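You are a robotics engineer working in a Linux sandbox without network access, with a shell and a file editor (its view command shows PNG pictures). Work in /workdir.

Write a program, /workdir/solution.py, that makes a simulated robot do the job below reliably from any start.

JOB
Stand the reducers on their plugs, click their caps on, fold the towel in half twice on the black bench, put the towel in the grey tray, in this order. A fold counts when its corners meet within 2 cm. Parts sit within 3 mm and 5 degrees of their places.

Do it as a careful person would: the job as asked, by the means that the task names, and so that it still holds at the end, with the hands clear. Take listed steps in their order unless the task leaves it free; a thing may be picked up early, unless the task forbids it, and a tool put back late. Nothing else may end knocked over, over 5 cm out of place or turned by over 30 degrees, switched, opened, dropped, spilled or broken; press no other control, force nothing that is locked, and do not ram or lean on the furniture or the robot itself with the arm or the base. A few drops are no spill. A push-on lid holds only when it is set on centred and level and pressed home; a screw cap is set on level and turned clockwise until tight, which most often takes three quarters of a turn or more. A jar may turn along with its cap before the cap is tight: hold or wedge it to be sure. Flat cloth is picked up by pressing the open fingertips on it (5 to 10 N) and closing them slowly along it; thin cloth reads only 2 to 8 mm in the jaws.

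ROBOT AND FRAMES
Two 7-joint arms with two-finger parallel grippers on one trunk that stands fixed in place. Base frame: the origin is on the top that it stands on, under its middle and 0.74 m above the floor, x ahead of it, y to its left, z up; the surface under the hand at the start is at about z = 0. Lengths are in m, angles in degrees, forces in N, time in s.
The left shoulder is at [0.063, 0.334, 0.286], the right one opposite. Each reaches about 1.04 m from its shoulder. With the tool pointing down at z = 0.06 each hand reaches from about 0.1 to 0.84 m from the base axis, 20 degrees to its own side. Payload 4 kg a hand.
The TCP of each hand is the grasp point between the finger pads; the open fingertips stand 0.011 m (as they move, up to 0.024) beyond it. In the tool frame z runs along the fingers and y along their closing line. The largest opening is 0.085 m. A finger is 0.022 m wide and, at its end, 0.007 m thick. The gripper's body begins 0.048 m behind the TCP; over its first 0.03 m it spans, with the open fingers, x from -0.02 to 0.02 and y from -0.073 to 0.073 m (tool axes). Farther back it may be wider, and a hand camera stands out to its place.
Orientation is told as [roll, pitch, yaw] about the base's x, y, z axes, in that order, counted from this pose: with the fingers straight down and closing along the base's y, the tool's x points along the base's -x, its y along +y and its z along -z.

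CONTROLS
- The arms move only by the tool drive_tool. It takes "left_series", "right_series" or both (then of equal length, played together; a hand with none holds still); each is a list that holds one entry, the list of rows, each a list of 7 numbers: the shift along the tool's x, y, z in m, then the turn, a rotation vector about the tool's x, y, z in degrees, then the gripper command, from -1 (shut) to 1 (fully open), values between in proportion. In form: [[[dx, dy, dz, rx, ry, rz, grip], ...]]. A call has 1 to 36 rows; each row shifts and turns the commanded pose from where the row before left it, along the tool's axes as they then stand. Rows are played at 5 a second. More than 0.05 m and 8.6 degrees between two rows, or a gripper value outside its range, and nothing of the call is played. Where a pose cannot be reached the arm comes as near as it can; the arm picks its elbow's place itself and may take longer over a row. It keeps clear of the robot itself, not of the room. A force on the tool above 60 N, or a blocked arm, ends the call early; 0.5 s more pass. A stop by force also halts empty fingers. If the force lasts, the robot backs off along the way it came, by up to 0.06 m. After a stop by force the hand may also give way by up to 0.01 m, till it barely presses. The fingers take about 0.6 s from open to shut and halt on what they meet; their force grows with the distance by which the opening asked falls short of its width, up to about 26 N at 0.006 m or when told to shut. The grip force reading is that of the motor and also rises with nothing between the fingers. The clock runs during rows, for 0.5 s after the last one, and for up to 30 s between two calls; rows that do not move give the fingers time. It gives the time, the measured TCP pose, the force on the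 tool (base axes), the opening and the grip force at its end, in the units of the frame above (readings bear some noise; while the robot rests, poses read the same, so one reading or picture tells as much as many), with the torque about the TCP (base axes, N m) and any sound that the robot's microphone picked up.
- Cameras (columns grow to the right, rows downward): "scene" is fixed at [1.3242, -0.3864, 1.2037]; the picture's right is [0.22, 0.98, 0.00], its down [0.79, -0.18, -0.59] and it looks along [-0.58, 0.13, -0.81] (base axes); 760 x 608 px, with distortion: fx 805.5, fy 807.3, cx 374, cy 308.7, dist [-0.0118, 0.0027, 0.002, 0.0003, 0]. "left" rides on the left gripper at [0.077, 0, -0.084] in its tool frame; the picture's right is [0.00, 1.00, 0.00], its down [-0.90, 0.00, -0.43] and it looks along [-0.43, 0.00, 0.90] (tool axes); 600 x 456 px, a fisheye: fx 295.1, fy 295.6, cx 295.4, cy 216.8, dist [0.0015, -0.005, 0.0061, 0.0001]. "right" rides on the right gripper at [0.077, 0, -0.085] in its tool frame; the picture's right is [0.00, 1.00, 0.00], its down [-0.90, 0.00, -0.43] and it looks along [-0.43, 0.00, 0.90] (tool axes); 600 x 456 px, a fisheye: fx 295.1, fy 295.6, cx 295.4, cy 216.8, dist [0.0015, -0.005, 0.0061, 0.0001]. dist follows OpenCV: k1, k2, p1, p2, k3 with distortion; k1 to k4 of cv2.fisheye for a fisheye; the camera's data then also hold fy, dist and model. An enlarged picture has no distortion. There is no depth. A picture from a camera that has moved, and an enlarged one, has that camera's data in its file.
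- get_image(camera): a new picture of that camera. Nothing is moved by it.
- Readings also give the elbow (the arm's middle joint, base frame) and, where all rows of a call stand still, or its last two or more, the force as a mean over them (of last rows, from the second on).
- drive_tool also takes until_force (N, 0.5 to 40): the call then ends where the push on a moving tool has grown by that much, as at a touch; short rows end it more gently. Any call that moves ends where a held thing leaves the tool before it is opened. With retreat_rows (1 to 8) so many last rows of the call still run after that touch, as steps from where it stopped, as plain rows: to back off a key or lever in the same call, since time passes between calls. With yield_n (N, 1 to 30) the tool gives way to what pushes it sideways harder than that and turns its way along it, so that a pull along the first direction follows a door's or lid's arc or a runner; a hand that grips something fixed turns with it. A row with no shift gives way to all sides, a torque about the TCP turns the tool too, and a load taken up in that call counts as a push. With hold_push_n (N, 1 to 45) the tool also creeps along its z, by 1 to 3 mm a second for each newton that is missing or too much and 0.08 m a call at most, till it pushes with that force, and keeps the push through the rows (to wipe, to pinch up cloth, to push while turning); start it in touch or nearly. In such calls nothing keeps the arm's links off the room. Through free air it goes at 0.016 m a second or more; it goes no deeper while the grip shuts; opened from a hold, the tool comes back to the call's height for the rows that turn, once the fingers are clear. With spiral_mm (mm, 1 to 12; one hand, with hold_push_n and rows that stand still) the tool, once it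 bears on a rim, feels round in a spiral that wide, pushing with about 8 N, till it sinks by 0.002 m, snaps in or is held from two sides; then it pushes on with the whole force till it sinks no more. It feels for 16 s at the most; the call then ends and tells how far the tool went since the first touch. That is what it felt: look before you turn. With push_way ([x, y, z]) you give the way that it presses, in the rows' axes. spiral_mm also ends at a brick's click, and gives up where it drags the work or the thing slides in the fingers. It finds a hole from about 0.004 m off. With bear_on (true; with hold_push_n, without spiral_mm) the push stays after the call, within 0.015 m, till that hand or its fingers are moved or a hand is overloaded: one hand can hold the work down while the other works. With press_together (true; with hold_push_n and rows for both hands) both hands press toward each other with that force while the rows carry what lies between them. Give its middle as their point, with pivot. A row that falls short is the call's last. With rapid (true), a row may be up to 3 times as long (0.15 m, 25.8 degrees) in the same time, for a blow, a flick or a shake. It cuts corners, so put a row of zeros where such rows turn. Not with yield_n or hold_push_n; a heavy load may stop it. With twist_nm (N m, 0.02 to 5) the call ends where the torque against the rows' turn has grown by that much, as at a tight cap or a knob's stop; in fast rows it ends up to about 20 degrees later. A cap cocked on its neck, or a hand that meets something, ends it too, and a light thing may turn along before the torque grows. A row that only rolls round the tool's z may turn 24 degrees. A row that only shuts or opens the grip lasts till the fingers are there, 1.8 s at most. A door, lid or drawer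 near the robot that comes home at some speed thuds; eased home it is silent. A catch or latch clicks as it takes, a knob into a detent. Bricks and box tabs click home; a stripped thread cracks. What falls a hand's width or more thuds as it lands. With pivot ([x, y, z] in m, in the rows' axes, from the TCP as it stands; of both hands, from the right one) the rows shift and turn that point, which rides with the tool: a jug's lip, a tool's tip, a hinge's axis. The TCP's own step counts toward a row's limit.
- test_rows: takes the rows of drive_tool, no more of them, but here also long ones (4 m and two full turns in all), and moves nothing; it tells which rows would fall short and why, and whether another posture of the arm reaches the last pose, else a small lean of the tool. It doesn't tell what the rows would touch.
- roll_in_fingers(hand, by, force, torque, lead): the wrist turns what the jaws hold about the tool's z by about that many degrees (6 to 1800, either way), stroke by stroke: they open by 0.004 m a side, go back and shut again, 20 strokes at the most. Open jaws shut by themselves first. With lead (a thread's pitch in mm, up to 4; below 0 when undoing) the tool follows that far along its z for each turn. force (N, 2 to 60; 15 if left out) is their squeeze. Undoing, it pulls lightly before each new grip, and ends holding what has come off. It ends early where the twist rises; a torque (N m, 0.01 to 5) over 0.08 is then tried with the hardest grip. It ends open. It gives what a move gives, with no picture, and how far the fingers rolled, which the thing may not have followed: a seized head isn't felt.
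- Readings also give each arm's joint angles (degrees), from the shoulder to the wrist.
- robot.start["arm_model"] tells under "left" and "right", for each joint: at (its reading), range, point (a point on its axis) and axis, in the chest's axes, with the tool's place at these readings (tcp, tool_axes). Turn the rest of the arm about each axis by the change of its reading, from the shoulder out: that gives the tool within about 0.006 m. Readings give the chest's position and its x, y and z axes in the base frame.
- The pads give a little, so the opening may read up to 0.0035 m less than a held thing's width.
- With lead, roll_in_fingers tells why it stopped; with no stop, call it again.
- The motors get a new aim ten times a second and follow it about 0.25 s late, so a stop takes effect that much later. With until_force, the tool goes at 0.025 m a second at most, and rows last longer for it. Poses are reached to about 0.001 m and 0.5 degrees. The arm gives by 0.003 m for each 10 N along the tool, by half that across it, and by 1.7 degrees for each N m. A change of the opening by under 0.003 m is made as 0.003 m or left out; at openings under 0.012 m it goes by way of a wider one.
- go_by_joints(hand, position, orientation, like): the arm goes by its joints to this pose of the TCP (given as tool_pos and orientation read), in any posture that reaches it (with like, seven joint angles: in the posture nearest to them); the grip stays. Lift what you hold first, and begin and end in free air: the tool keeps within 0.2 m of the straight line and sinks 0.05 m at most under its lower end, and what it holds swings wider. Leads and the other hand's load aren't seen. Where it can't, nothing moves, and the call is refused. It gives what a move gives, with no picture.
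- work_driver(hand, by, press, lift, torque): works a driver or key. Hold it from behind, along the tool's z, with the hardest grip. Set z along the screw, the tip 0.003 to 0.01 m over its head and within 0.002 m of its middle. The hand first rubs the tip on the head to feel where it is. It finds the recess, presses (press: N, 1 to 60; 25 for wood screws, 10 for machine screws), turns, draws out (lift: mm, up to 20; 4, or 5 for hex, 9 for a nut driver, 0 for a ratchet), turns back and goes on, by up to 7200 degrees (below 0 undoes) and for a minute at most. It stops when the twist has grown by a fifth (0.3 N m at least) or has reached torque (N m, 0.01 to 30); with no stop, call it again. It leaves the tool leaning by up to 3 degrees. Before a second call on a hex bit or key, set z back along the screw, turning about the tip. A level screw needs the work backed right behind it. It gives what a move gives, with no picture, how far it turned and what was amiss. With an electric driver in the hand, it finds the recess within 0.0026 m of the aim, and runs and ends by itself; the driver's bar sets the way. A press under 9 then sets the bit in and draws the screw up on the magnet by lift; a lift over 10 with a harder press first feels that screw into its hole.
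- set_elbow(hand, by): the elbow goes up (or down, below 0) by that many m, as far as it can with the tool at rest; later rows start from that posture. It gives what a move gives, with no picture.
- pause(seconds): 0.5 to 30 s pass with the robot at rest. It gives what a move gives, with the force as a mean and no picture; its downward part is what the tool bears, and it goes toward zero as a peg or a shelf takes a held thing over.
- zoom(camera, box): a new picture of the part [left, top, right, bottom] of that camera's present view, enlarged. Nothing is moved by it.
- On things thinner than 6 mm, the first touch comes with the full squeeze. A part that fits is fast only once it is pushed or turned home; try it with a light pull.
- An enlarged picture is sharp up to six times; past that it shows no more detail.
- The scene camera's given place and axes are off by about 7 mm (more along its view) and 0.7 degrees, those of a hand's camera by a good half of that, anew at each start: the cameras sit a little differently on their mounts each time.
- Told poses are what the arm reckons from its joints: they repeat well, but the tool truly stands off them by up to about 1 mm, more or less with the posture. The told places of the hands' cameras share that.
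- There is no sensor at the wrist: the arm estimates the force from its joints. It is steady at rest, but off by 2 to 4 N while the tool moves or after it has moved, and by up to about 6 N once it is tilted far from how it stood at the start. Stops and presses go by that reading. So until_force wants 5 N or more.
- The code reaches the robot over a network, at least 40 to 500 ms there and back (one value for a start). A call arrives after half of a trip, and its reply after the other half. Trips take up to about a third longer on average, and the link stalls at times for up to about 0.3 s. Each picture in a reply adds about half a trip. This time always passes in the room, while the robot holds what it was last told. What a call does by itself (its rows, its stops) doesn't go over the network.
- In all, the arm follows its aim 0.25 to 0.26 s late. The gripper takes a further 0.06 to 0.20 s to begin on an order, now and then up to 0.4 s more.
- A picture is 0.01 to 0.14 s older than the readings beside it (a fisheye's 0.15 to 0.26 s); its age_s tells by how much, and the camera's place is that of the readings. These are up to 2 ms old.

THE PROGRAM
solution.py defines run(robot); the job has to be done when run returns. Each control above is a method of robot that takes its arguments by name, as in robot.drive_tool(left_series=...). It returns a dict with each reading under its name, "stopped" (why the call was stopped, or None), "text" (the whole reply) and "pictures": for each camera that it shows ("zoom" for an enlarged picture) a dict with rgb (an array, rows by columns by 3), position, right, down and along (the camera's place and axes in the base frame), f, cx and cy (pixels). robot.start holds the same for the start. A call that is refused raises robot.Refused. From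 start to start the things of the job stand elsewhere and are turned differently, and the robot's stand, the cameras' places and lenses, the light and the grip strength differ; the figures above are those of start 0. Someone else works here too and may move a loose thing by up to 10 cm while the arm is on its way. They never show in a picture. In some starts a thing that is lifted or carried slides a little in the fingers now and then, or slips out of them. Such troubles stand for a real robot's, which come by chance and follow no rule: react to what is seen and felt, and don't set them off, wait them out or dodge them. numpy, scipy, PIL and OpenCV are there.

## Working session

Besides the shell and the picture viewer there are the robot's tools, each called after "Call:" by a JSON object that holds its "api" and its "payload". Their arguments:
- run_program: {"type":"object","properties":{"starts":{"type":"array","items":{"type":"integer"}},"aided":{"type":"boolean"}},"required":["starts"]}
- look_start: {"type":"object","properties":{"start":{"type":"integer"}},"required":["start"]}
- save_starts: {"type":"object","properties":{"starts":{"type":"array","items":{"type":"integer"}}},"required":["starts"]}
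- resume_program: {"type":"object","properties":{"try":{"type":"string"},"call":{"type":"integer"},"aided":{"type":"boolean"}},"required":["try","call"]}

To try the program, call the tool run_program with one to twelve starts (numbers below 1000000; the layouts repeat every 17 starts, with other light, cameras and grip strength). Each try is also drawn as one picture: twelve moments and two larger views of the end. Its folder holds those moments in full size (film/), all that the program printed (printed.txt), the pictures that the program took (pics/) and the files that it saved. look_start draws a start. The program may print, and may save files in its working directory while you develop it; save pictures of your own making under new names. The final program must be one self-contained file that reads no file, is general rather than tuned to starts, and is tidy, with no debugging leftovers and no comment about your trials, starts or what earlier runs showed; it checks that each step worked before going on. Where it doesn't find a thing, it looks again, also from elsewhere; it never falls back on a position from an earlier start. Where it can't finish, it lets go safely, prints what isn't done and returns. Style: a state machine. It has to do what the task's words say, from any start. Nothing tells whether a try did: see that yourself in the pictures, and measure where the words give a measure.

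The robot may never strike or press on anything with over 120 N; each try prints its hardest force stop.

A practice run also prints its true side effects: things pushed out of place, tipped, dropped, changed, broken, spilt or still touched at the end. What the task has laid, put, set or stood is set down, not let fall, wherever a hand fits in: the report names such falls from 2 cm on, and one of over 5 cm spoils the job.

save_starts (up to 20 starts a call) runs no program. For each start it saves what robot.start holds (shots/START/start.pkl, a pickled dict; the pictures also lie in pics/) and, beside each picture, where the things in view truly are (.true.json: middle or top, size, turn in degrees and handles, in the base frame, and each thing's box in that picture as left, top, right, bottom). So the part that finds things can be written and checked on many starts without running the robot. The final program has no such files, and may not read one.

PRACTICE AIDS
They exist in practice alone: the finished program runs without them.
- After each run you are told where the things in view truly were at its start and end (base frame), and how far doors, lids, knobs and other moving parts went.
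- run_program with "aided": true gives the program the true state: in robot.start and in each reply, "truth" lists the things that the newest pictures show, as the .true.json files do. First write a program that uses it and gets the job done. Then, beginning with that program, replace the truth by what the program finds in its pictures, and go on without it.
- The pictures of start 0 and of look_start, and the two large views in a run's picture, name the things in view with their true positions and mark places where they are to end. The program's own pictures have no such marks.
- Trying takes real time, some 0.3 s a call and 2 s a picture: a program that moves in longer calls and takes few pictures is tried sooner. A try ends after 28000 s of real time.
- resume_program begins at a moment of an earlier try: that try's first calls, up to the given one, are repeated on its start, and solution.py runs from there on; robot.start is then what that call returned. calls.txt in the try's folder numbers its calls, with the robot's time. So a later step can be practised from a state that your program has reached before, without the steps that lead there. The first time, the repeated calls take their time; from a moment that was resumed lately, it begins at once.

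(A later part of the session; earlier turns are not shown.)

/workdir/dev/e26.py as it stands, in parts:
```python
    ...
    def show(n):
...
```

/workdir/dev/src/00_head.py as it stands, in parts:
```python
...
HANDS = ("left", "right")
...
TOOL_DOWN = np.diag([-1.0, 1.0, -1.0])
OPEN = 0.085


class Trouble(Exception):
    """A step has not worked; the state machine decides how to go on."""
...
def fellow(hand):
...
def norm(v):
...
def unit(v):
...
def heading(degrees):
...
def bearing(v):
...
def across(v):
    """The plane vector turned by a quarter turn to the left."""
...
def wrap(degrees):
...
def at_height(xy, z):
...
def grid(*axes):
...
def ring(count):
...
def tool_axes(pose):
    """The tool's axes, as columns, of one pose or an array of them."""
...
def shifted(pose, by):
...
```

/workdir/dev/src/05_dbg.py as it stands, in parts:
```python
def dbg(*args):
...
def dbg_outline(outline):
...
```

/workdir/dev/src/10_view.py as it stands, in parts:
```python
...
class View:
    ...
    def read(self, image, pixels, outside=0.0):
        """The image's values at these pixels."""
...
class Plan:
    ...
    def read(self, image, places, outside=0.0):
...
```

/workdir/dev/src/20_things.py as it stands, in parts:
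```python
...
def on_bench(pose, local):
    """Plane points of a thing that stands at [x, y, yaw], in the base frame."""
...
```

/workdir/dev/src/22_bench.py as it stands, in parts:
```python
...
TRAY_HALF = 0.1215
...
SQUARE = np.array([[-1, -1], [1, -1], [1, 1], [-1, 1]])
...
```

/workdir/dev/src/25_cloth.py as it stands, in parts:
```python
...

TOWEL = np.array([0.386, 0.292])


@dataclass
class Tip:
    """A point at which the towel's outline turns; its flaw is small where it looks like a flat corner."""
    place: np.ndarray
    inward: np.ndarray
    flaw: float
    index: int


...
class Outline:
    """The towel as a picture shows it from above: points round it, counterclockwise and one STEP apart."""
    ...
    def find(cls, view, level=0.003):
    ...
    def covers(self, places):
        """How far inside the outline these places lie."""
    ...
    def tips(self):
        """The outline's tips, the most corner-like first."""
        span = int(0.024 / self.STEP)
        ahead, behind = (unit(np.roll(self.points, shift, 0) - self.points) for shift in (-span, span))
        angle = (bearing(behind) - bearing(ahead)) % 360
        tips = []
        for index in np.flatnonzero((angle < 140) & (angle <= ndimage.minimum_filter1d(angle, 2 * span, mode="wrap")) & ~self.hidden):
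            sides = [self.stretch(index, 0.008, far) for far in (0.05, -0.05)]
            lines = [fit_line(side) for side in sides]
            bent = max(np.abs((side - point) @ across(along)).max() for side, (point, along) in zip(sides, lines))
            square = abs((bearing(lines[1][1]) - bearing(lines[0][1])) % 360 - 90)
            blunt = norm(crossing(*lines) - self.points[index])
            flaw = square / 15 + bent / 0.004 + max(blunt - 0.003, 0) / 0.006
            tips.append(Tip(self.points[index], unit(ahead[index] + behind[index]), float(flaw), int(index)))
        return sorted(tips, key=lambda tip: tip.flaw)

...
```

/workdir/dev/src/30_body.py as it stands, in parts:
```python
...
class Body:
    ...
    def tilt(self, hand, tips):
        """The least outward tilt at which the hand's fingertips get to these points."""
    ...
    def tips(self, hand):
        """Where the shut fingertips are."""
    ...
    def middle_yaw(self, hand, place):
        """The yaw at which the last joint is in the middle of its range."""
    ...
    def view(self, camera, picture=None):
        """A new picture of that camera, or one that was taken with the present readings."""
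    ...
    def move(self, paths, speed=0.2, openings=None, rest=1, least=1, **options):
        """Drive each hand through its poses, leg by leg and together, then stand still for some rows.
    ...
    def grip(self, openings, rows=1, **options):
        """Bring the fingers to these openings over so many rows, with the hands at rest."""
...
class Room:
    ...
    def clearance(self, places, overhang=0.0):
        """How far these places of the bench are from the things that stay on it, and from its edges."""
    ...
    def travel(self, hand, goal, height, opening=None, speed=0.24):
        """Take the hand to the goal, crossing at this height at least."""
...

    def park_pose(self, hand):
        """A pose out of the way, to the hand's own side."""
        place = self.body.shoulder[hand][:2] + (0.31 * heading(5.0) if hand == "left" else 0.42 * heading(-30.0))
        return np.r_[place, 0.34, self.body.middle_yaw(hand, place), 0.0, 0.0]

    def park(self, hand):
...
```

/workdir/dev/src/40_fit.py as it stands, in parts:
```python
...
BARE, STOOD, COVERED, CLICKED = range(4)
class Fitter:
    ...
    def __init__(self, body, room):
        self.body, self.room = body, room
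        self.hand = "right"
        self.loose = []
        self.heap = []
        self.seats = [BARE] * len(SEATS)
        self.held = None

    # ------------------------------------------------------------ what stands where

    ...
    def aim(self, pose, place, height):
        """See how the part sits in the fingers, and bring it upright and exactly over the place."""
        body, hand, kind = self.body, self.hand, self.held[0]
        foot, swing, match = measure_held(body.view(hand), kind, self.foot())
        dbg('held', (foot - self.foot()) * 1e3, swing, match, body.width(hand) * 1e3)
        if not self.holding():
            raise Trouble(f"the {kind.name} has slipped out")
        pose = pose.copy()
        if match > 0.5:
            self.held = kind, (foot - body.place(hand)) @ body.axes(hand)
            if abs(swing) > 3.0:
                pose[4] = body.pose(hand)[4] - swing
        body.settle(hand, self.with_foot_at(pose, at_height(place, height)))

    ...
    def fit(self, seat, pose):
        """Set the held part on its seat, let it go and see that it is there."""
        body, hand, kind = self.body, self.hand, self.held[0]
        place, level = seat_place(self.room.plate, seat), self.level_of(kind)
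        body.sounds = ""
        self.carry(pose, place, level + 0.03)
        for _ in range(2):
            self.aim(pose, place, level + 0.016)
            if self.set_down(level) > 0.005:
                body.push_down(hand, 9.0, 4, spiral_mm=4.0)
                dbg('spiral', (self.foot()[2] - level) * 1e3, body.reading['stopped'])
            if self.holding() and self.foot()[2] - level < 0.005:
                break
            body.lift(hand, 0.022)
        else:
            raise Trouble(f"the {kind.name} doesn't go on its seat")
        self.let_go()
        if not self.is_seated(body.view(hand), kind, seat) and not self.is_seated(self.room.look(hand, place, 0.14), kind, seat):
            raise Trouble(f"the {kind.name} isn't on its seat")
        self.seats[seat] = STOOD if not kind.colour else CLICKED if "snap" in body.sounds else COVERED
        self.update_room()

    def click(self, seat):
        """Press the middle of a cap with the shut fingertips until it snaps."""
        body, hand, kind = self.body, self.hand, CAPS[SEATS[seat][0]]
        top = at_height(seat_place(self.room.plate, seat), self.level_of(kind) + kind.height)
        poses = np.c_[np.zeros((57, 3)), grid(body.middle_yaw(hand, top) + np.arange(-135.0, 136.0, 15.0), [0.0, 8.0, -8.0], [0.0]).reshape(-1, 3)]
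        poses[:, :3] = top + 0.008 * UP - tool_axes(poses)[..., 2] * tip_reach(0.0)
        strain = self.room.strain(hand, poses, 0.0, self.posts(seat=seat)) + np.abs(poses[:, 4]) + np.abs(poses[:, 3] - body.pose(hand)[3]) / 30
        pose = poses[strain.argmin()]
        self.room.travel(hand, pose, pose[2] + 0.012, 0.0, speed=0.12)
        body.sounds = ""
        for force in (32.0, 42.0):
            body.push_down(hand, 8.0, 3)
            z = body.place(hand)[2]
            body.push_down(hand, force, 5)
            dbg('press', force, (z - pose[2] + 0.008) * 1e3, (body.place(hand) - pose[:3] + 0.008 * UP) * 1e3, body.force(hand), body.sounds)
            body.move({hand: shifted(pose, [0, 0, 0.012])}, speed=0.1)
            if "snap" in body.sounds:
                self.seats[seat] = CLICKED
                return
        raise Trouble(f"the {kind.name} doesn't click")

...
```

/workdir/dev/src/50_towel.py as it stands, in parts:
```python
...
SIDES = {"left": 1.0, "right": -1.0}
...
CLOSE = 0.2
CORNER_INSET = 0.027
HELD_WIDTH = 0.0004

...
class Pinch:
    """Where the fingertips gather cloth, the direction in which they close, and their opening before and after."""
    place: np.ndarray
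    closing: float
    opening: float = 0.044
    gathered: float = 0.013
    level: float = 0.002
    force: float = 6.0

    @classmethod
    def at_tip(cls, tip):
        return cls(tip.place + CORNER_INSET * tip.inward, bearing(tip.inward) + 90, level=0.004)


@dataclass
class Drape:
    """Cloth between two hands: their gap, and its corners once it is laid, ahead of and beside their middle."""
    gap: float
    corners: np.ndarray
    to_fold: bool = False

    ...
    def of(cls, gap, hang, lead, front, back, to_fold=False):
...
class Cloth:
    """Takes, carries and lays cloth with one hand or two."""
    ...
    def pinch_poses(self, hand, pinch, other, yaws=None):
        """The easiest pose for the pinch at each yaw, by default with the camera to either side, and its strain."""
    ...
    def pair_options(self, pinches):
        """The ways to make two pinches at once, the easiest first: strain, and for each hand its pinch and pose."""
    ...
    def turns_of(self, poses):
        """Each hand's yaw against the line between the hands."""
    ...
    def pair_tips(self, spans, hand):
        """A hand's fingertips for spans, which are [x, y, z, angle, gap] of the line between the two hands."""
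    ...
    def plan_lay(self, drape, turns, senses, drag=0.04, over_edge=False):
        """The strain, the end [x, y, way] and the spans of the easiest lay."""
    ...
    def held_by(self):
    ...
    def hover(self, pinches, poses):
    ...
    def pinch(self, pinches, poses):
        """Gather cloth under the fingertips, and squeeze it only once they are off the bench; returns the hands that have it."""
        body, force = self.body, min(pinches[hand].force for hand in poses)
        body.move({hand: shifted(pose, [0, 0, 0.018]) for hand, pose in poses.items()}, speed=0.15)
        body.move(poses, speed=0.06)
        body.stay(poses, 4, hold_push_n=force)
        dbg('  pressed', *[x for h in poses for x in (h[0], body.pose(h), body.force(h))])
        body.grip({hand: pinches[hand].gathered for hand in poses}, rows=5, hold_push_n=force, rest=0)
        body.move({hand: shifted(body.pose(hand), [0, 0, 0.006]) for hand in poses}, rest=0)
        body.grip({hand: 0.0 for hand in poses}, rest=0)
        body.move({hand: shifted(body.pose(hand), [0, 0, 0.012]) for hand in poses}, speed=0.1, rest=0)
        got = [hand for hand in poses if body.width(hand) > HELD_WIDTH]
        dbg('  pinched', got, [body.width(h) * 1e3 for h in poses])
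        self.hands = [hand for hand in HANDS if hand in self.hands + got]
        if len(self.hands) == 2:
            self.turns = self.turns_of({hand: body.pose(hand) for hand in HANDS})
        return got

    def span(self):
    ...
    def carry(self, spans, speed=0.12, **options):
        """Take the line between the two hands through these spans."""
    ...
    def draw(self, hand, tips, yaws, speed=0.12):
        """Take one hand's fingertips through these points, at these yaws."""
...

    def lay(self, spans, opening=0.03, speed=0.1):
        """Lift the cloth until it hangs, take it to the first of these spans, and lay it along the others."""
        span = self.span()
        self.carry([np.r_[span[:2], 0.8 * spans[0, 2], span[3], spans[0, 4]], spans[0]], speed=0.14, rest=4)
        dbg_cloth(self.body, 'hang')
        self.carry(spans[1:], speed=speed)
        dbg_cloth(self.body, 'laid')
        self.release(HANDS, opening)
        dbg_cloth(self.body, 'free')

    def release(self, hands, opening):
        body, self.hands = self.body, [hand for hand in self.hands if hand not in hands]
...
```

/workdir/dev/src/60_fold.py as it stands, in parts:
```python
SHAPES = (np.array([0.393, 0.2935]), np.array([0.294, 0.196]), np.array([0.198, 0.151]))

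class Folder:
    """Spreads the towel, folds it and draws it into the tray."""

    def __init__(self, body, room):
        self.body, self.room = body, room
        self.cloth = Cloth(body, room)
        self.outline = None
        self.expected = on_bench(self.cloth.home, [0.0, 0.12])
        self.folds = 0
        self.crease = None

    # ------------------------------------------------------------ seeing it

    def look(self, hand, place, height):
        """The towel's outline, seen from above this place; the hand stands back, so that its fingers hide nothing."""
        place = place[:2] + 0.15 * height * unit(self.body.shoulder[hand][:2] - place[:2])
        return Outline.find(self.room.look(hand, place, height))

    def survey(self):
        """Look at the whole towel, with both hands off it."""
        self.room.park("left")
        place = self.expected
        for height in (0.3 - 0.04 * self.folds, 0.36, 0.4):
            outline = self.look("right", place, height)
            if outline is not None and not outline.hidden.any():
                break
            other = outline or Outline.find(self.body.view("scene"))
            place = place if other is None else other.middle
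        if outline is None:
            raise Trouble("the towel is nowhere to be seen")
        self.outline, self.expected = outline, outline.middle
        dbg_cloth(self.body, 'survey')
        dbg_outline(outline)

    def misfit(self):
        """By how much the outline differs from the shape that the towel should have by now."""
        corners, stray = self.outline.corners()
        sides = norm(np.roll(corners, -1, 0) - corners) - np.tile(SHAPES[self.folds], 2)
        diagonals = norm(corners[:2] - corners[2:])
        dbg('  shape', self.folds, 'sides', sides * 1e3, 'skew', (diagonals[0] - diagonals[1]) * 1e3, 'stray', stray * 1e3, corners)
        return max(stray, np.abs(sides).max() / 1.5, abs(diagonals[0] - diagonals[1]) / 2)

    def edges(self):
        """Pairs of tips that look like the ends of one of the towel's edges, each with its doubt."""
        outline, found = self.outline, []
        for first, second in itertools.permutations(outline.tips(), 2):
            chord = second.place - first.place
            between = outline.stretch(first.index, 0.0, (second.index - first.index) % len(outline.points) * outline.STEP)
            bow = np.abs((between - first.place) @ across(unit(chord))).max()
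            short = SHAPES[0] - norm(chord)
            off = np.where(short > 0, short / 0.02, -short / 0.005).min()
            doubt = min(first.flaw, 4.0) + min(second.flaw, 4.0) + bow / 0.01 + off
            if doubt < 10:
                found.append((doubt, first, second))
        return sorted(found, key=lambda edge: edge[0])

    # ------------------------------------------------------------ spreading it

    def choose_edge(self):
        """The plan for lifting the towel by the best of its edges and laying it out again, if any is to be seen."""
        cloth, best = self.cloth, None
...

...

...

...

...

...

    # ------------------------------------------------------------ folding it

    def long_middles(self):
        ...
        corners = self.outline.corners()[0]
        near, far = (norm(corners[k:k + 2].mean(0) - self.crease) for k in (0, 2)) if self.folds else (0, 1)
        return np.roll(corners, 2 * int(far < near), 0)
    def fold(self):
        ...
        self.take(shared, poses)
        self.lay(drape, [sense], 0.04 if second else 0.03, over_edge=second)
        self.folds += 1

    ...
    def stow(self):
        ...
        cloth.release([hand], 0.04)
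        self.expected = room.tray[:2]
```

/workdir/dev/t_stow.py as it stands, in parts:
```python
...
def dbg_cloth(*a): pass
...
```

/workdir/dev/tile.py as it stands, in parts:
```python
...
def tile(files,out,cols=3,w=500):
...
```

View /workdir/view/t.png

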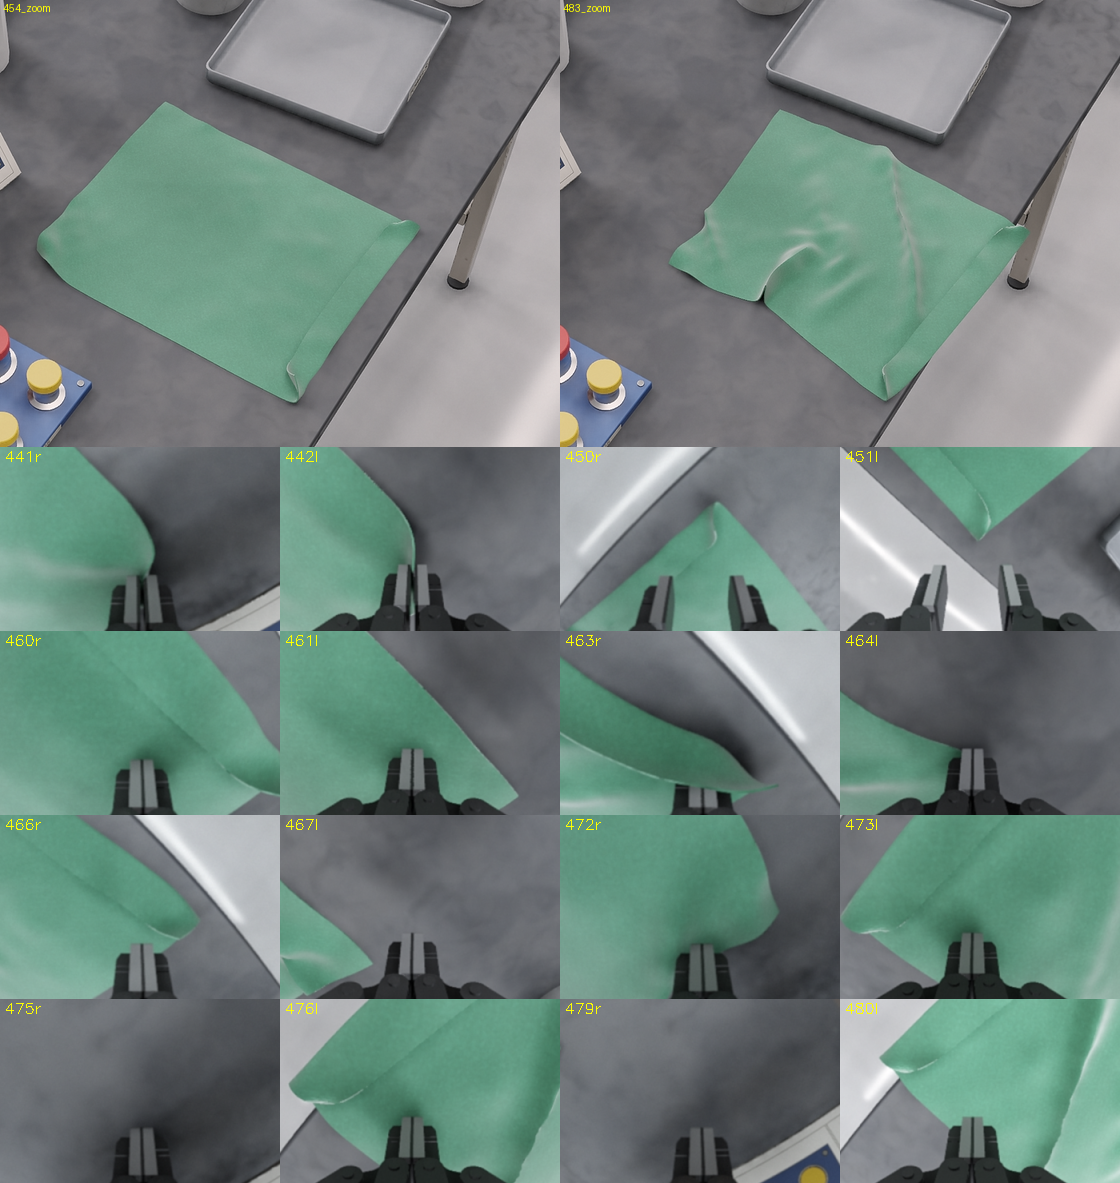

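```bash
cd /workdir; python3 - <<'E'
import re
def sub(path, old, new, count=1):
    s=open(path).read(); assert old in s, (path, old); open(path,'w').write(s.replace(old,new,count))
B='dev/src/30_body.py'
sub(B,'''    def park_pose(self, hand):''','''    def look_over(self, hand, places):
        """A picture from the lowest easy pose at which the open fingers hide none of these places."""
        middle = (places.min(0) + places.max(0)) / 2
        options = grid(np.arange(-105.0, 106.0, 15.0), [0.0, -10.0, 10.0, 20.0, 30.0], np.arange(0.18, 0.52, 0.03), np.arange(-0.3, 0.2, 0.02))
        turn, lean, height, ahead = options.reshape(-1, 4).T
        yaw = self.body.middle_yaw(hand, middle) + turn
        poses = np.c_[middle - ahead[:, None] * heading(yaw), height, yaw, lean, 0 * lean]
        local = (at_height(places, 0.0) - poses[:, None, :3]) @ tool_axes(poses) - CAMERA_PLACE
        back = bearing(local[..., [2, 0]] * [1, -1])
        side = np.degrees(np.arcsin(np.abs(unit(local)[..., 1])))
        unseen = np.maximum(np.max([-14 - back, back - 32, side - 48], (0, 2)), 0.0)
        costs = 30 * height + np.abs(lean) / 8 + 1.5 * unseen + np.abs(back.mean(1) - 9) / 10
        best = np.inf, None
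        for some in np.array_split(np.argsort(costs)[:2400], 24):
            if costs[some[0]] < best[0]:
                total = costs[some] + self.strain(hand, poses[some], OPEN, rise=0.0)
                best = min(best, (total.min(), some[total.argmin()]))
        self.travel(hand, poses[best[1]], 0.18, OPEN)
        return self.body.view(hand)

    def park_pose(self, hand):''')
sub('dev/src/00_head.py','OPEN = 0.085\n','OPEN = 0.085\nCAMERA_PLACE = np.array([0.077, 0.0, -0.085])\n')
sub('dev/src/25_cloth.py','TOWEL = np.array([0.386, 0.292])\n\n\n','')
sub('dev/src/25_cloth.py','''    flaw: float
    index: int
''','''    flaw: float
''')
sub('dev/src/25_cloth.py','float(flaw), int(index))','float(flaw))')
T='dev/src/50_towel.py'
sub(T,'CORNER_INSET = 0.027\n','BITE = 0.033\n')
sub(T,'''    """Where the fingertips gather cloth, the direction in which they close, and their opening before and after."""''',
'''    """Where the fingertips gather cloth, the direction in which they close, and their opening before and after.

    The hand drifts by so much along that direction while they close.
    """''')
sub(T,'''    force: float = 6.0

    @classmethod
    def at_tip(cls, tip):
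        return cls(tip.place + CORNER_INSET * tip.inward, bearing(tip.inward) + 90, level=0.004)
''','''    force: float = 6.0
    drift: float = 0.0

    @classmethod
    def at_tip(cls, tip):
        """One finger stays put on the cloth while the other sweeps the tip against it."""
        thick = tip.flaw > 1.5
        return cls(tip.place + (BITE - 0.022) * tip.inward, bearing(tip.inward), gathered=0.012 * thick, level=0.006, drift=0.022 - 0.006 * thick)

    @property
    def end(self):
        return self.place + self.drift * heading(self.closing)
''')
sub(T,'''        """Gather cloth under the fingertips, and squeeze it only once they are off the bench; returns the hands that have it."""''',
'''        """Gather cloth under the fingertips, squeeze it and lift it a little; returns the hands that have it."""''')
sub(T,'''        body.grip({hand: pinches[hand].gathered for hand in poses}, rows=5, hold_push_n=force, rest=0)
        body.move({hand: shifted(body.pose(hand), [0, 0, 0.006]) for hand in poses}, rest=0)
        body.grip({hand: 0.0 for hand in poses}, rest=0)
''','''        body.move({hand: shifted(body.pose(hand), pinches[hand].end - pinches[hand].place) for hand in poses},
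                  openings={hand: pinches[hand].gathered for hand in poses}, least=5, hold_push_n=force, rest=0)
        if any(pinches[hand].gathered for hand in poses):
            body.move({hand: shifted(body.pose(hand), [0, 0, 0.005]) for hand in poses}, rest=0)
            body.grip({hand: 0.0 for hand in poses}, rest=0)
''')
sub(T,'''    def lay(self, spans, opening=0.03, speed=0.1):''','''    def lay(self, spans, speed):''')
sub(T,'''        dbg_cloth(self.body, 'laid')
        self.release(HANDS, opening)
        dbg_cloth(self.body, 'free')

    def release(self, hands, opening):''','''        dbg_cloth(self.body, 'laid')

    def release(self, hands, opening=0.03):''')

F='dev/src/60_fold.py'
s=open(F).read()
a=s.index('class Folder:'); b=s.index('    # ------------------------------------------------------------ folding it')
new='''class Folder:
    """Spreads the towel, folds it and draws it into the tray."""

    def __init__(self, body, room):
        self.body, self.room = body, room
        self.cloth = Cloth(body, room)
        self.outline = None
        self.expected = on_bench(self.cloth.home, 0.12 * SQUARE + [0.0, 0.14])
        self.folds = 0
        self.laid_by = np.zeros((0, 2))

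    # ------------------------------------------------------------ seeing it

    def look(self, hand, spare):
        """The towel's outline, seen from above where it is expected, with so much to spare."""
        places = self.expected + 1.4 * spare * unit(self.expected - self.expected.mean(0))
        return Outline.find(self.room.look_over(hand, places), 0.002 + 0.0015 * self.folds)

    def survey(self):
        """Look at the whole towel, with both hands off it."""
        self.room.park("left")
        for spare in (0.025, 0.04, 0.06, 0.12):
            outline = self.look("right", spare)
            seen = outline or Outline.find(self.body.view("scene"))
            if seen is not None:
                points = seen.points + 0.05 * seen.hidden[:, None] * unit(seen.points - seen.middle)
                self.expected = points[(points @ ring(12).T).argmax(0)]
            if outline is not None and not outline.hidden.any():
                break
        if outline is None:
            raise Trouble("the towel is nowhere to be seen")
        self.outline = outline
        dbg_cloth(self.body, 'survey')
        dbg_outline(outline)

    def misfit(self):
        """By how much the outline differs from the shape that the towel should have by now."""
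        corners, stray = self.outline.corners()
        sides = norm(np.roll(corners, -1, 0) - corners) - np.tile(SHAPES[self.folds], 2)
        diagonals = norm(corners[:2] - corners[2:])
        dbg('  shape', self.folds, 'sides', sides * 1e3, 'skew', (diagonals[0] - diagonals[1]) * 1e3, 'stray', stray * 1e3, corners)
        return max(stray, np.abs(sides).max() / 1.5, abs(diagonals[0] - diagonals[1]) / 2)

    def check_unmoved(self, hand, pinch):
        """See from the hand that hovers over a pinch that the towel still lies as it did."""
        seen = Outline.find(self.body.view(hand), 0.002 + 0.0015 * self.folds)
        if seen is not None:
            heaped = not self.folds and self.outline.area < 0.8 * SHAPES[0].prod()
            near = seen.points[~seen.hidden & (norm(seen.points - pinch.place) < (0.03 if heaped else 0.2))][::3]
            beyond = np.percentile(-self.outline.covers(near), 90) if len(near) else 0.0
            dbg('  unmoved?', hand, beyond * 1e3, seen.covers(pinch.end)[0] * 1e3, len(near))
            if beyond < (0.02 if heaped else 0.012) and seen.covers(pinch.end)[0] > 0.0:
                return
        raise Trouble("the towel is no longer where it was")

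    # ------------------------------------------------------------ taking and laying it

    def take(self, pinches, poses):
        """Make these pinches; a hand that gets no cloth tries again, wider and farther in."""
        body, cloth = self.body, self.cloth
        cloth.hover(pinches, poses)
        for hand in poses:
            self.check_unmoved(hand, pinches[hand])
        for _ in range(3):
            got = cloth.pinch(pinches, poses)
            for hand in poses:
                dbg_cloth(self.body, 'pinch', hand)
            poses = {hand: pose for hand, pose in poses.items() if hand not in got}
            if not poses:
                return
            for hand in poses:
                pinch = pinches[hand]
                inward = heading(pinch.closing) if pinch.drift else unit(self.outline.middle - pinch.place)
                pinch.opening += 0.008
                pinch.drift += 0.004 * bool(pinch.drift)
                poses[hand] = shifted(poses[hand], 0.003 * inward)
            body.move({hand: shifted(pose, [0, 0, 0.03]) for hand, pose in poses.items()}, openings={hand: pinches[hand].opening for hand in poses})
        raise Trouble("the fingers get no hold of the towel")

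    def lay(self, drape, senses, over_edge=False):
        cloth = self.cloth
        cost, end, spans = cloth.plan_lay(drape, cloth.turns, senses, over_edge=over_edge)
        dbg('  lay', cost, end, drape.gap)
        self.expected = on_bench(end, drape.corners)
        self.laid_by = np.array([cloth.pair_tips(spans[-1], hand)[:2] for hand in HANDS])
        cloth.lay(spans, 0.08 if over_edge else 0.1)

    def put_down(self):
        """Lay whatever the hands still hold of the towel on the bench, and let it go."""
        cloth = self.cloth
        cloth.hands = cloth.held_by()
        for hand in HANDS:
            if hand not in cloth.hands[-1:]:
                cloth.release([hand], 0.05)
                self.room.park(hand)
        for hand in cloth.hands:
            if self.body.tips(hand)[2] > 0.03 or self.room.clearance(self.body.tips(hand)[:2]) < 0.0:
                self.draw_out(hand, 0.012)
            cloth.release([hand], 0.05)

    # ------------------------------------------------------------ spreading it

    def take_tip(self, hands, worth):
        """Pinch the outline's best tip with one of these hands; returns that hand."""
        body, cloth = self.body, self.cloth
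        options = []
        for tip, hand in itertools.product(self.outline.tips(), hands):
            other = body.pose(fellow(hand)) if cloth.hands else self.room.park_pose(fellow(hand))
            options += [(strain / 3 - worth(tip, hand, pose), tip, hand, pose)
                        for pose, strain in cloth.pinch_poses(hand, Pinch.at_tip(tip), other) if strain < 100]
        if not options:
            raise Trouble("no tip of the towel can be reached")
        cost, tip, hand, pose = min(options, key=lambda option: option[0])
        dbg('  tip', hand, tip.place, tip.flaw, cost, pose)
        if not cloth.hands:
            self.room.park(fellow(hand))
        self.take({hand: Pinch.at_tip(tip)}, {hand: pose})
        return hand

    def draw_out(self, hand, height):
        """Let the towel hang from this hand and lay it out lengthwise; the hand ends at this height, still holding it."""
        body, cloth, home = self.body, self.cloth, self.cloth.home
        way = SIDES[hand] * heading(home[2])
        start = home[:2] - way * min((0.13, 0.08, 0.03), key=lambda back: max(body.tilt(hand, at_height(home[:2] - back * way, 0.47)), 40) - back)
        yaws = home[2] + 90.0 + 180.0 * np.arange(-2, 3)
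        yaw = yaws[np.abs(yaws - body.middle_yaw(hand, home)).argmin()]
        cloth.draw(hand, [at_height((body.tips(hand)[:2] + start) / 2, 0.3), at_height(start, 0.47)], [yaw, yaw], speed=0.15)
        dbg_cloth(body, 'hung')
        cloth.draw(hand, [at_height(start + (0.4 if height > 0.08 else 0.3) * way, height)], [yaw])
        self.expected = start + 0.1 * way + (SQUARE * [0.17, 0.11]) @ np.array([way, across(way)])

    def look_while_holding(self, holder):
        self.outline = self.look(fellow(holder), 0.02)
        if self.outline is None:
            raise Trouble("the towel isn't seen")
        dbg_cloth(self.body, 'held')
        dbg_outline(self.outline)

    def take_far_end(self, holder):
        """With the free hand, take the end of the drawn-out towel that is farthest from the other, which is a corner."""
        def worth(tip, hand, pose):
            wound = pose[3] - self.body.middle_yaw(hand, self.cloth.home)
            return norm(tip.place - self.body.tips(holder)[:2]) / 0.015 - min(tip.flaw, 4.0) - (wound / 120) ** 4

        self.look_while_holding(holder)
        self.take_tip([fellow(holder)], worth)

    def lay_by_diagonal(self):
        """Lay the towel down by the two far ends that the hands hold, so that its other corners show."""
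        gap = min(self.cloth.span()[4] + 0.04, 0.42)
        self.lay(Drape.of(gap, 0.25, 0.02, gap + 0.05, 0.22), [-1])

    def edge_doubt(self, first, second):
        """How unlike the ends of one edge these tips are, with the towel to the left of the way from the first to the second."""
        chord = second.place - first.place
        short = SHAPES[0] - norm(chord)
        slants = np.abs(wrap(bearing([first.inward, second.inward]) - bearing(chord) - [45, 135]))
        return np.where(short > 0, short / 0.015, -short / 0.006).min() + np.sum(np.minimum([first.flaw, second.flaw], 3.0) + (slants / 18) ** 2)

    def plan_edge(self, first, second, poses, flip=False):
        """The strain, the drape and the sense of a lay by the edge between these tips, which the hands pinch at these poses."""
        chord = second.place - first.place
        width, length = SHAPES[0][::1 if norm(chord) > 0.33 else -1]
        lead = BITE / np.sqrt(2)
        drape = Drape.of(min(width, norm(chord) + 0.012) - 2 * lead, length - lead - 0.004, lead, width, width, to_fold=True)
        sense = np.sign((poses["right"] - poses["left"])[:2] @ chord) * (-1 if flip else 1)
        return self.cloth.plan_lay(drape, self.cloth.turns_of(poses), [sense])[0], drape, sense

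    def take_neighbour(self, holder):
        """With the free hand, take a corner next to the one that the other holds; returns the drape and the sense of their lay."""
        body, cloth, hand = self.body, self.cloth, fellow(holder)
        self.look_while_holding(holder)
        held, plans = body.tips(holder)[:2], []
        for tip, side in itertools.product(self.outline.tips(), (1, -1)):
            inward = heading(bearing(tip.place - held) + 49 * side)
            ends = (Tip(held - BITE * inward, inward, 0.0), tip)[::side]
            doubt = self.edge_doubt(*ends)
            for pose, strain in cloth.pinch_poses(hand, Pinch.at_tip(tip), body.pose(holder)) if doubt < 4.5 else ():
                if strain < 100:
                    lay, drape, sense = self.plan_edge(*ends, {holder: body.pose(holder), hand: pose})
                    dbg('  neighbour', tip.place, norm(ends[0].place - ends[1].place), 'doubt', doubt, 'strain', strain, 'lay', lay, sense)
                    plans.append((doubt + (strain + lay) / 4, tip, pose, drape, sense))
        if not plans or min(plan[0] for plan in plans) > 24:
            return None
        _, tip, pose, drape, sense = min(plans, key=lambda plan: plan[0])
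        self.take({hand: Pinch.at_tip(tip)}, {hand: pose})
        return drape, sense

    def take_edge(self, flip, shun):
        """Take the towel by the best of its edges; returns the drape and the sense of the lay. Tips that it was last laid by count shun against."""
        edges = [(self.edge_doubt(*ends), ends) for ends in itertools.permutations(self.outline.tips(), 2)]
        edges = [(doubt + shun * sum(np.any(norm(self.laid_by - tip.place) < 0.06) for tip in ends), ends) for doubt, ends in edges if doubt < 6.5]
        best = 24.0, None
        for doubt, ends in sorted(edges, key=lambda edge: edge[0])[:4]:
            for strain, pinches, poses in self.cloth.pair_options([Pinch.at_tip(tip) for tip in ends])[:3]:
                if doubt + strain / 4 < best[0]:
                    lay, drape, sense = self.plan_edge(*ends, poses, flip)
                    dbg('  edge', ends[0].place, ends[1].place, norm(ends[0].place - ends[1].place), 'doubt', doubt, 'strain', strain, 'lay', lay, sense)
                    if doubt + (strain + lay) / 4 < best[0]:
                        best = doubt + (strain + lay) / 4, (pinches, poses, drape, sense)
        if best[1] is None:
            return None
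        self.take(*best[1][:2])
        return best[1][2:]

'''
s=s[:a]+new+s[b:]
s=s.replace('self.crease) for k','self.laid_by.mean(0)) for k')
s=s.replace('''        self.lay(drape, [sense], 0.04 if second else 0.03, over_edge=second)
''','''        self.lay(drape, [sense], over_edge=second)
        cloth.release(HANDS, 0.04 if second else 0.03)
''')
s=s.replace('self.expected = room.tray[:2]','self.expected = on_bench(room.tray, TRAY_HALF * SQUARE)')
open(F,'w').write(s)

G='dev/src/40_fit.py'
sub(G,'''STOOD if not kind.colour else CLICKED if "snap" in body.sounds else COVERED''','''COVERED if kind.colour else STOOD
        if "snap" in body.sounds:
            self.snapped.add(seat)''')
sub(G,'''        self.held = None

    # ------------------------------------------------------------ what stands''','''        self.snapped = set()
        self.held = None

    # ------------------------------------------------------------ what stands''')
sub(G,'''        body.sounds = ""
        self.carry(pose, place, level + 0.03)''','''        body.sounds = ""
        self.snapped.discard(seat)
        self.carry(pose, place, level + 0.03)''')
sub(G,'''            if "snap" in body.sounds:
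                self.seats[seat] = CLICKED''','''            if "snap" in body.sounds or seat in self.snapped:
                self.seats[seat] = CLICKED''')
sub(G,'''        if match > 0.5:
            self.held = kind''','''        if match > (0.42 if kind.colour else 0.5):
            self.held = kind''')
E
grep -n "def measure_held" -A32 dev/src/20_things.py
```

```text
204:def measure_held(view, kind, foot):
205-    """Where the foot of a held part is, by how much the part has swung about the closing line, and the fit."""
206-    axes = view.tool[1]
207-
208-    def swung(angle):
209-        return Rotation.from_rotvec(axes[:, 1] * angle, degrees=True).as_matrix()
210-
211-    def placed(values, points):
212-        return foot + kind.height * UP + values[:3] + (points - kind.height * UP) @ swung(values[3]).T
213-
214-    def refine(guess, spread):
215-        values, fit = guess, 0.0
216-        for reach in (6.0, 4.0, 2.5, 2.0):
217-            edges = kind_edges(view, kind, placed(values, np.zeros(3)), reach, swung(values[3]))
218-            values, fit = fit_edges(edges, placed, guess, spread)
219-        return values, fit
220-
221-    values, fit = refine(np.zeros(4), [0.003, 0.003, 0.0001, 0.1] if kind.colour else [0.003, 0.003, 0.001, 3.0])
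222-    if fit < 0.6:
223-        slides = [0.004 * axes[:, 0], -0.004 * axes[:, 0], -0.004 * UP, -0.009 * UP]
224-        others = [refine(np.r_[slide, 0.0], [0.003, 0.003, 0.001, 3.0]) for slide in slides]
225-        values, fit = max([(values, fit)] + others, key=lambda found: found[1] - 20 * norm(found[0][:3]))
226-    return placed(values, np.zeros(3)), values[3], fit
227-
228-
229-def leaflet_points(leaflet, along, up):
230-    """Points of the leaflet's face, by their distance along its foot and their share of its height."""
231-    local = np.stack([along, -LEAFLET_HALF[1] - LEAFLET_SLOPE[0] * up], -1)
232-    places = on_bench(leaflet, local)
233-    return at_height(places, LEAFLET_SLOPE[1] * up)
234-
235-
236-def find_leaflet(view):
```

```bash
cd /workdir; ls; ls dev dev/src; wc -l dev/src/*.py; cat dev/build.sh; cat dev/src/00_head.py dev/src/05_dbg.py
```

```text
dev
pics
runs
shots
solution.py
start0
view
dev:
base.py
build.sh
cam0.py
crop.py
e1.py
e10.py
e11.py
e12.py
e13.py
e14.py
e15.py
e16.py
e17.py
e18.py
e19.py
e2.py
e20.py
e21.py
e22.py
e23.py
e24.py
e25.py
e26.py
e3.py
e4.py
e5.py
e6.py
e7.py
e8.py
e9.py
exp_fit.py
geo_fit.py
h0.py
h1.py
hx.py
last.sh
lib.py
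show.py
src
t_find.py
t_green.py
t_lay.py
t_map.py
t_out.py
t_stow.py
t_tray.py
tile.py
x.pkl
x1.py
x2.py
x3.py
xl.py

dev/src:
00_head.py
05_dbg.py
10_view.py
20_things.py
22_bench.py
25_cloth.py
30_body.py
40_fit.py
50_towel.py
60_fold.py
80_job.py
   117 dev/src/00_head.py
    35 dev/src/05_dbg.py
   218 dev/src/10_view.py
   266 dev/src/20_things.py
    54 dev/src/22_bench.py
    86 dev/src/25_cloth.py
   321 dev/src/30_body.py
   300 dev/src/40_fit.py
   265 dev/src/50_towel.py
   281 dev/src/60_fold.py
   110 dev/src/80_job.py
  2053 total
#!/bin/bash
cd /workdir; cat dev/src/[0-8]*.py "$@" > solution.py; python3 -c "import ast;ast.parse(open('solution.py').read())"
"""Fits reducers and dust caps on their plate, then folds the towel twice and lays it in the tray.

Lengths are in metres, angles in degrees and places in the robot's base frame. A pose of a hand is
[x, y, z, yaw, lean, side]: the TCP, its turn about the vertical, and its tilt about the closing
line (lean) and across it (side).
"""
import itertools
from dataclasses import dataclass, field

import cv2
import numpy as np
from scipy import ndimage
from scipy.optimize import least_squares, minimize
from scipy.spatial.transform import Rotation

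HANDS = ("left", "right")
UP = np.array([0.0, 0.0, 1.0])
TOOL_DOWN = np.diag([-1.0, 1.0, -1.0])
OPEN = 0.085
CAMERA_PLACE = np.array([0.077, 0.0, -0.085])


class Trouble(Exception):
    """A step has not worked; the state machine decides how to go on."""


# ---------------------------------------------------------------- geometry

def fellow(hand):
    return HANDS[1 - HANDS.index(hand)]


def norm(v):
    return np.linalg.norm(v, axis=-1)


def unit(v):
    v = np.asarray(v, float)
    return v / np.maximum(norm(v), 1e-9)[..., None]


def heading(degrees):
    angle = np.radians(degrees)
    return np.stack([np.cos(angle), np.sin(angle)], -1)


def bearing(v):
    v = np.asarray(v, float)
    return np.degrees(np.arctan2(v[..., 1], v[..., 0]))


def across(v):
    """The plane vector turned by a quarter turn to the left."""
    v = np.asarray(v, float)
    return np.stack([-v[..., 1], v[..., 0]], -1)


def wrap(degrees):
    return (degrees + 180.0) % 360.0 - 180.0


def at_height(xy, z):
    xy = np.asarray(xy, float)[..., :2]
    return np.concatenate([xy, np.broadcast_to(z, xy.shape[:-1])[..., None]], -1)


def grid(*axes):
    return np.stack(np.meshgrid(*axes, indexing="ij"), -1)


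def ring(count):
    return heading(np.arange(count) * 360.0 / count)


def tool_axes(pose):
    """The tool's axes, as columns, of one pose or an array of them."""
    pose = np.asarray(pose, float)
    flat = pose.reshape(-1, 6)
    turn = Rotation.from_rotvec(flat[:, 3:4] * UP, degrees=True).as_matrix()
    tilt = Rotation.from_rotvec(flat[:, [5, 4, 3]] * [1, 1, 0], degrees=True).as_matrix()
    return (turn @ TOOL_DOWN @ tilt).reshape(pose.shape[:-1] + (3, 3))


def tool_angles(axes):
    """Yaw, lean and side of a tool with these axes."""
    whole = Rotation.from_matrix(TOOL_DOWN @ axes)
    quat = whole.as_quat()
    twist = 2 * np.arctan2(quat[2], quat[3])
    side, lean, _ = (Rotation.from_rotvec(-twist * UP) * whole).as_rotvec(degrees=True)
    return np.array([wrap(-np.degrees(twist)), lean, side])


def shifted(pose, by):
    pose = np.array(pose, float)
    pose[..., :len(by)] += by
    return pose


def advanced(pose, by):
    """The pose moved along its own fingers."""
    pose = np.array(pose, float)
    pose[..., :3] += by * tool_axes(pose)[..., 2]
    return pose


def raised(pose, z):
    pose = np.array(pose, float)
    pose[..., 2] = z
    return pose


def tip_reach(width):
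    """How far the fingertips stand beyond the TCP at this opening."""
    return np.interp(width, [0, 0.018, 0.035, 0.046, 0.055, 0.07, 0.085],
                     [0.0239, 0.0242, 0.0232, 0.0217, 0.02, 0.0162, 0.0106])


def dbg(*args):
    def fmt(a):
        if isinstance(a, (list, tuple)): return '[' + ' '.join(fmt(b) for b in a) + ']'
        if isinstance(a, np.ndarray): return fmt(a.tolist()) if a.ndim else fmt(a.item())
        if isinstance(a, (float, np.floating)): return ('%.3f' if abs(a) < 1 else '%.1f') % a
        return str(a)
    with open('dbg.txt', 'a') as f: f.write(' '.join(fmt(a) for a in args) + '\n')




import time as _time
_T0 = _time.time()
def dbg_clock(): return _time.time() - _T0
def dbg_cloth(body, what, camera='scene'):
    r = body.robot.get_image(camera=camera)
    t = [x for x in r.get('truth', []) if x['name'] == 'towel']
    if not t: return
    t = t[0]; c = _C[0] = np.array(t['own_corners'])
    dbg('    [%s]' % what, c, 'sides', norm(c - np.roll(c, -1, 0)), 'diag', norm(c[:2] - c[2:]), 'open', t.get('lies_open'), 'top', t.get('top_z'))
_N = [0]
def dbg_outline(outline):
    _N[0] += 1
    view = outline.view; plan = Plan.around(outline.middle, 0.28, 0.001)
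    im = np.ascontiguousarray(np.uint8(np.dstack(plan.lay(view, 0.003, *np.moveaxis(view.rgb, -1, 0)))))
    px = lambda p: np.int32(np.round(plan.cell(p)[..., ::-1]))
    for p, h in zip(px(outline.points[::2]), outline.hidden[::2]): im[np.clip(p[1], 0, 559), np.clip(p[0], 0, 559)] = (255, 0, 0) if h else (255, 255, 0)
    tips = outline.tips()
    for t in tips: cv2.line(im, tuple(px(t.place)), tuple(px(t.place + 0.027 * t.inward)), (255, 0, 255))
    im = np.ascontiguousarray(im[::-1, ::-1])
    for t in tips: cv2.putText(im, '%.1f' % t.flaw, tuple(559 - px(t.place - 0.018 * t.inward) + [-12, 5]), 0, 0.55, (255, 255, 255), 1)
    for k, c in enumerate(_C[0] if _C[0] is not None else []): cv2.circle(im, tuple(559 - px(c)), 3, (255, 0, 0), -1)
    cv2.imwrite('outline_%02d.png' % _N[0], im[..., ::-1])
    dbg('  outline', _N[0], 'area %.3f' % (outline.area / 0.115), 'hidden', int(outline.hidden.sum()), [(t.place, t.flaw) for t in tips[:6]])
_C = [None]
```

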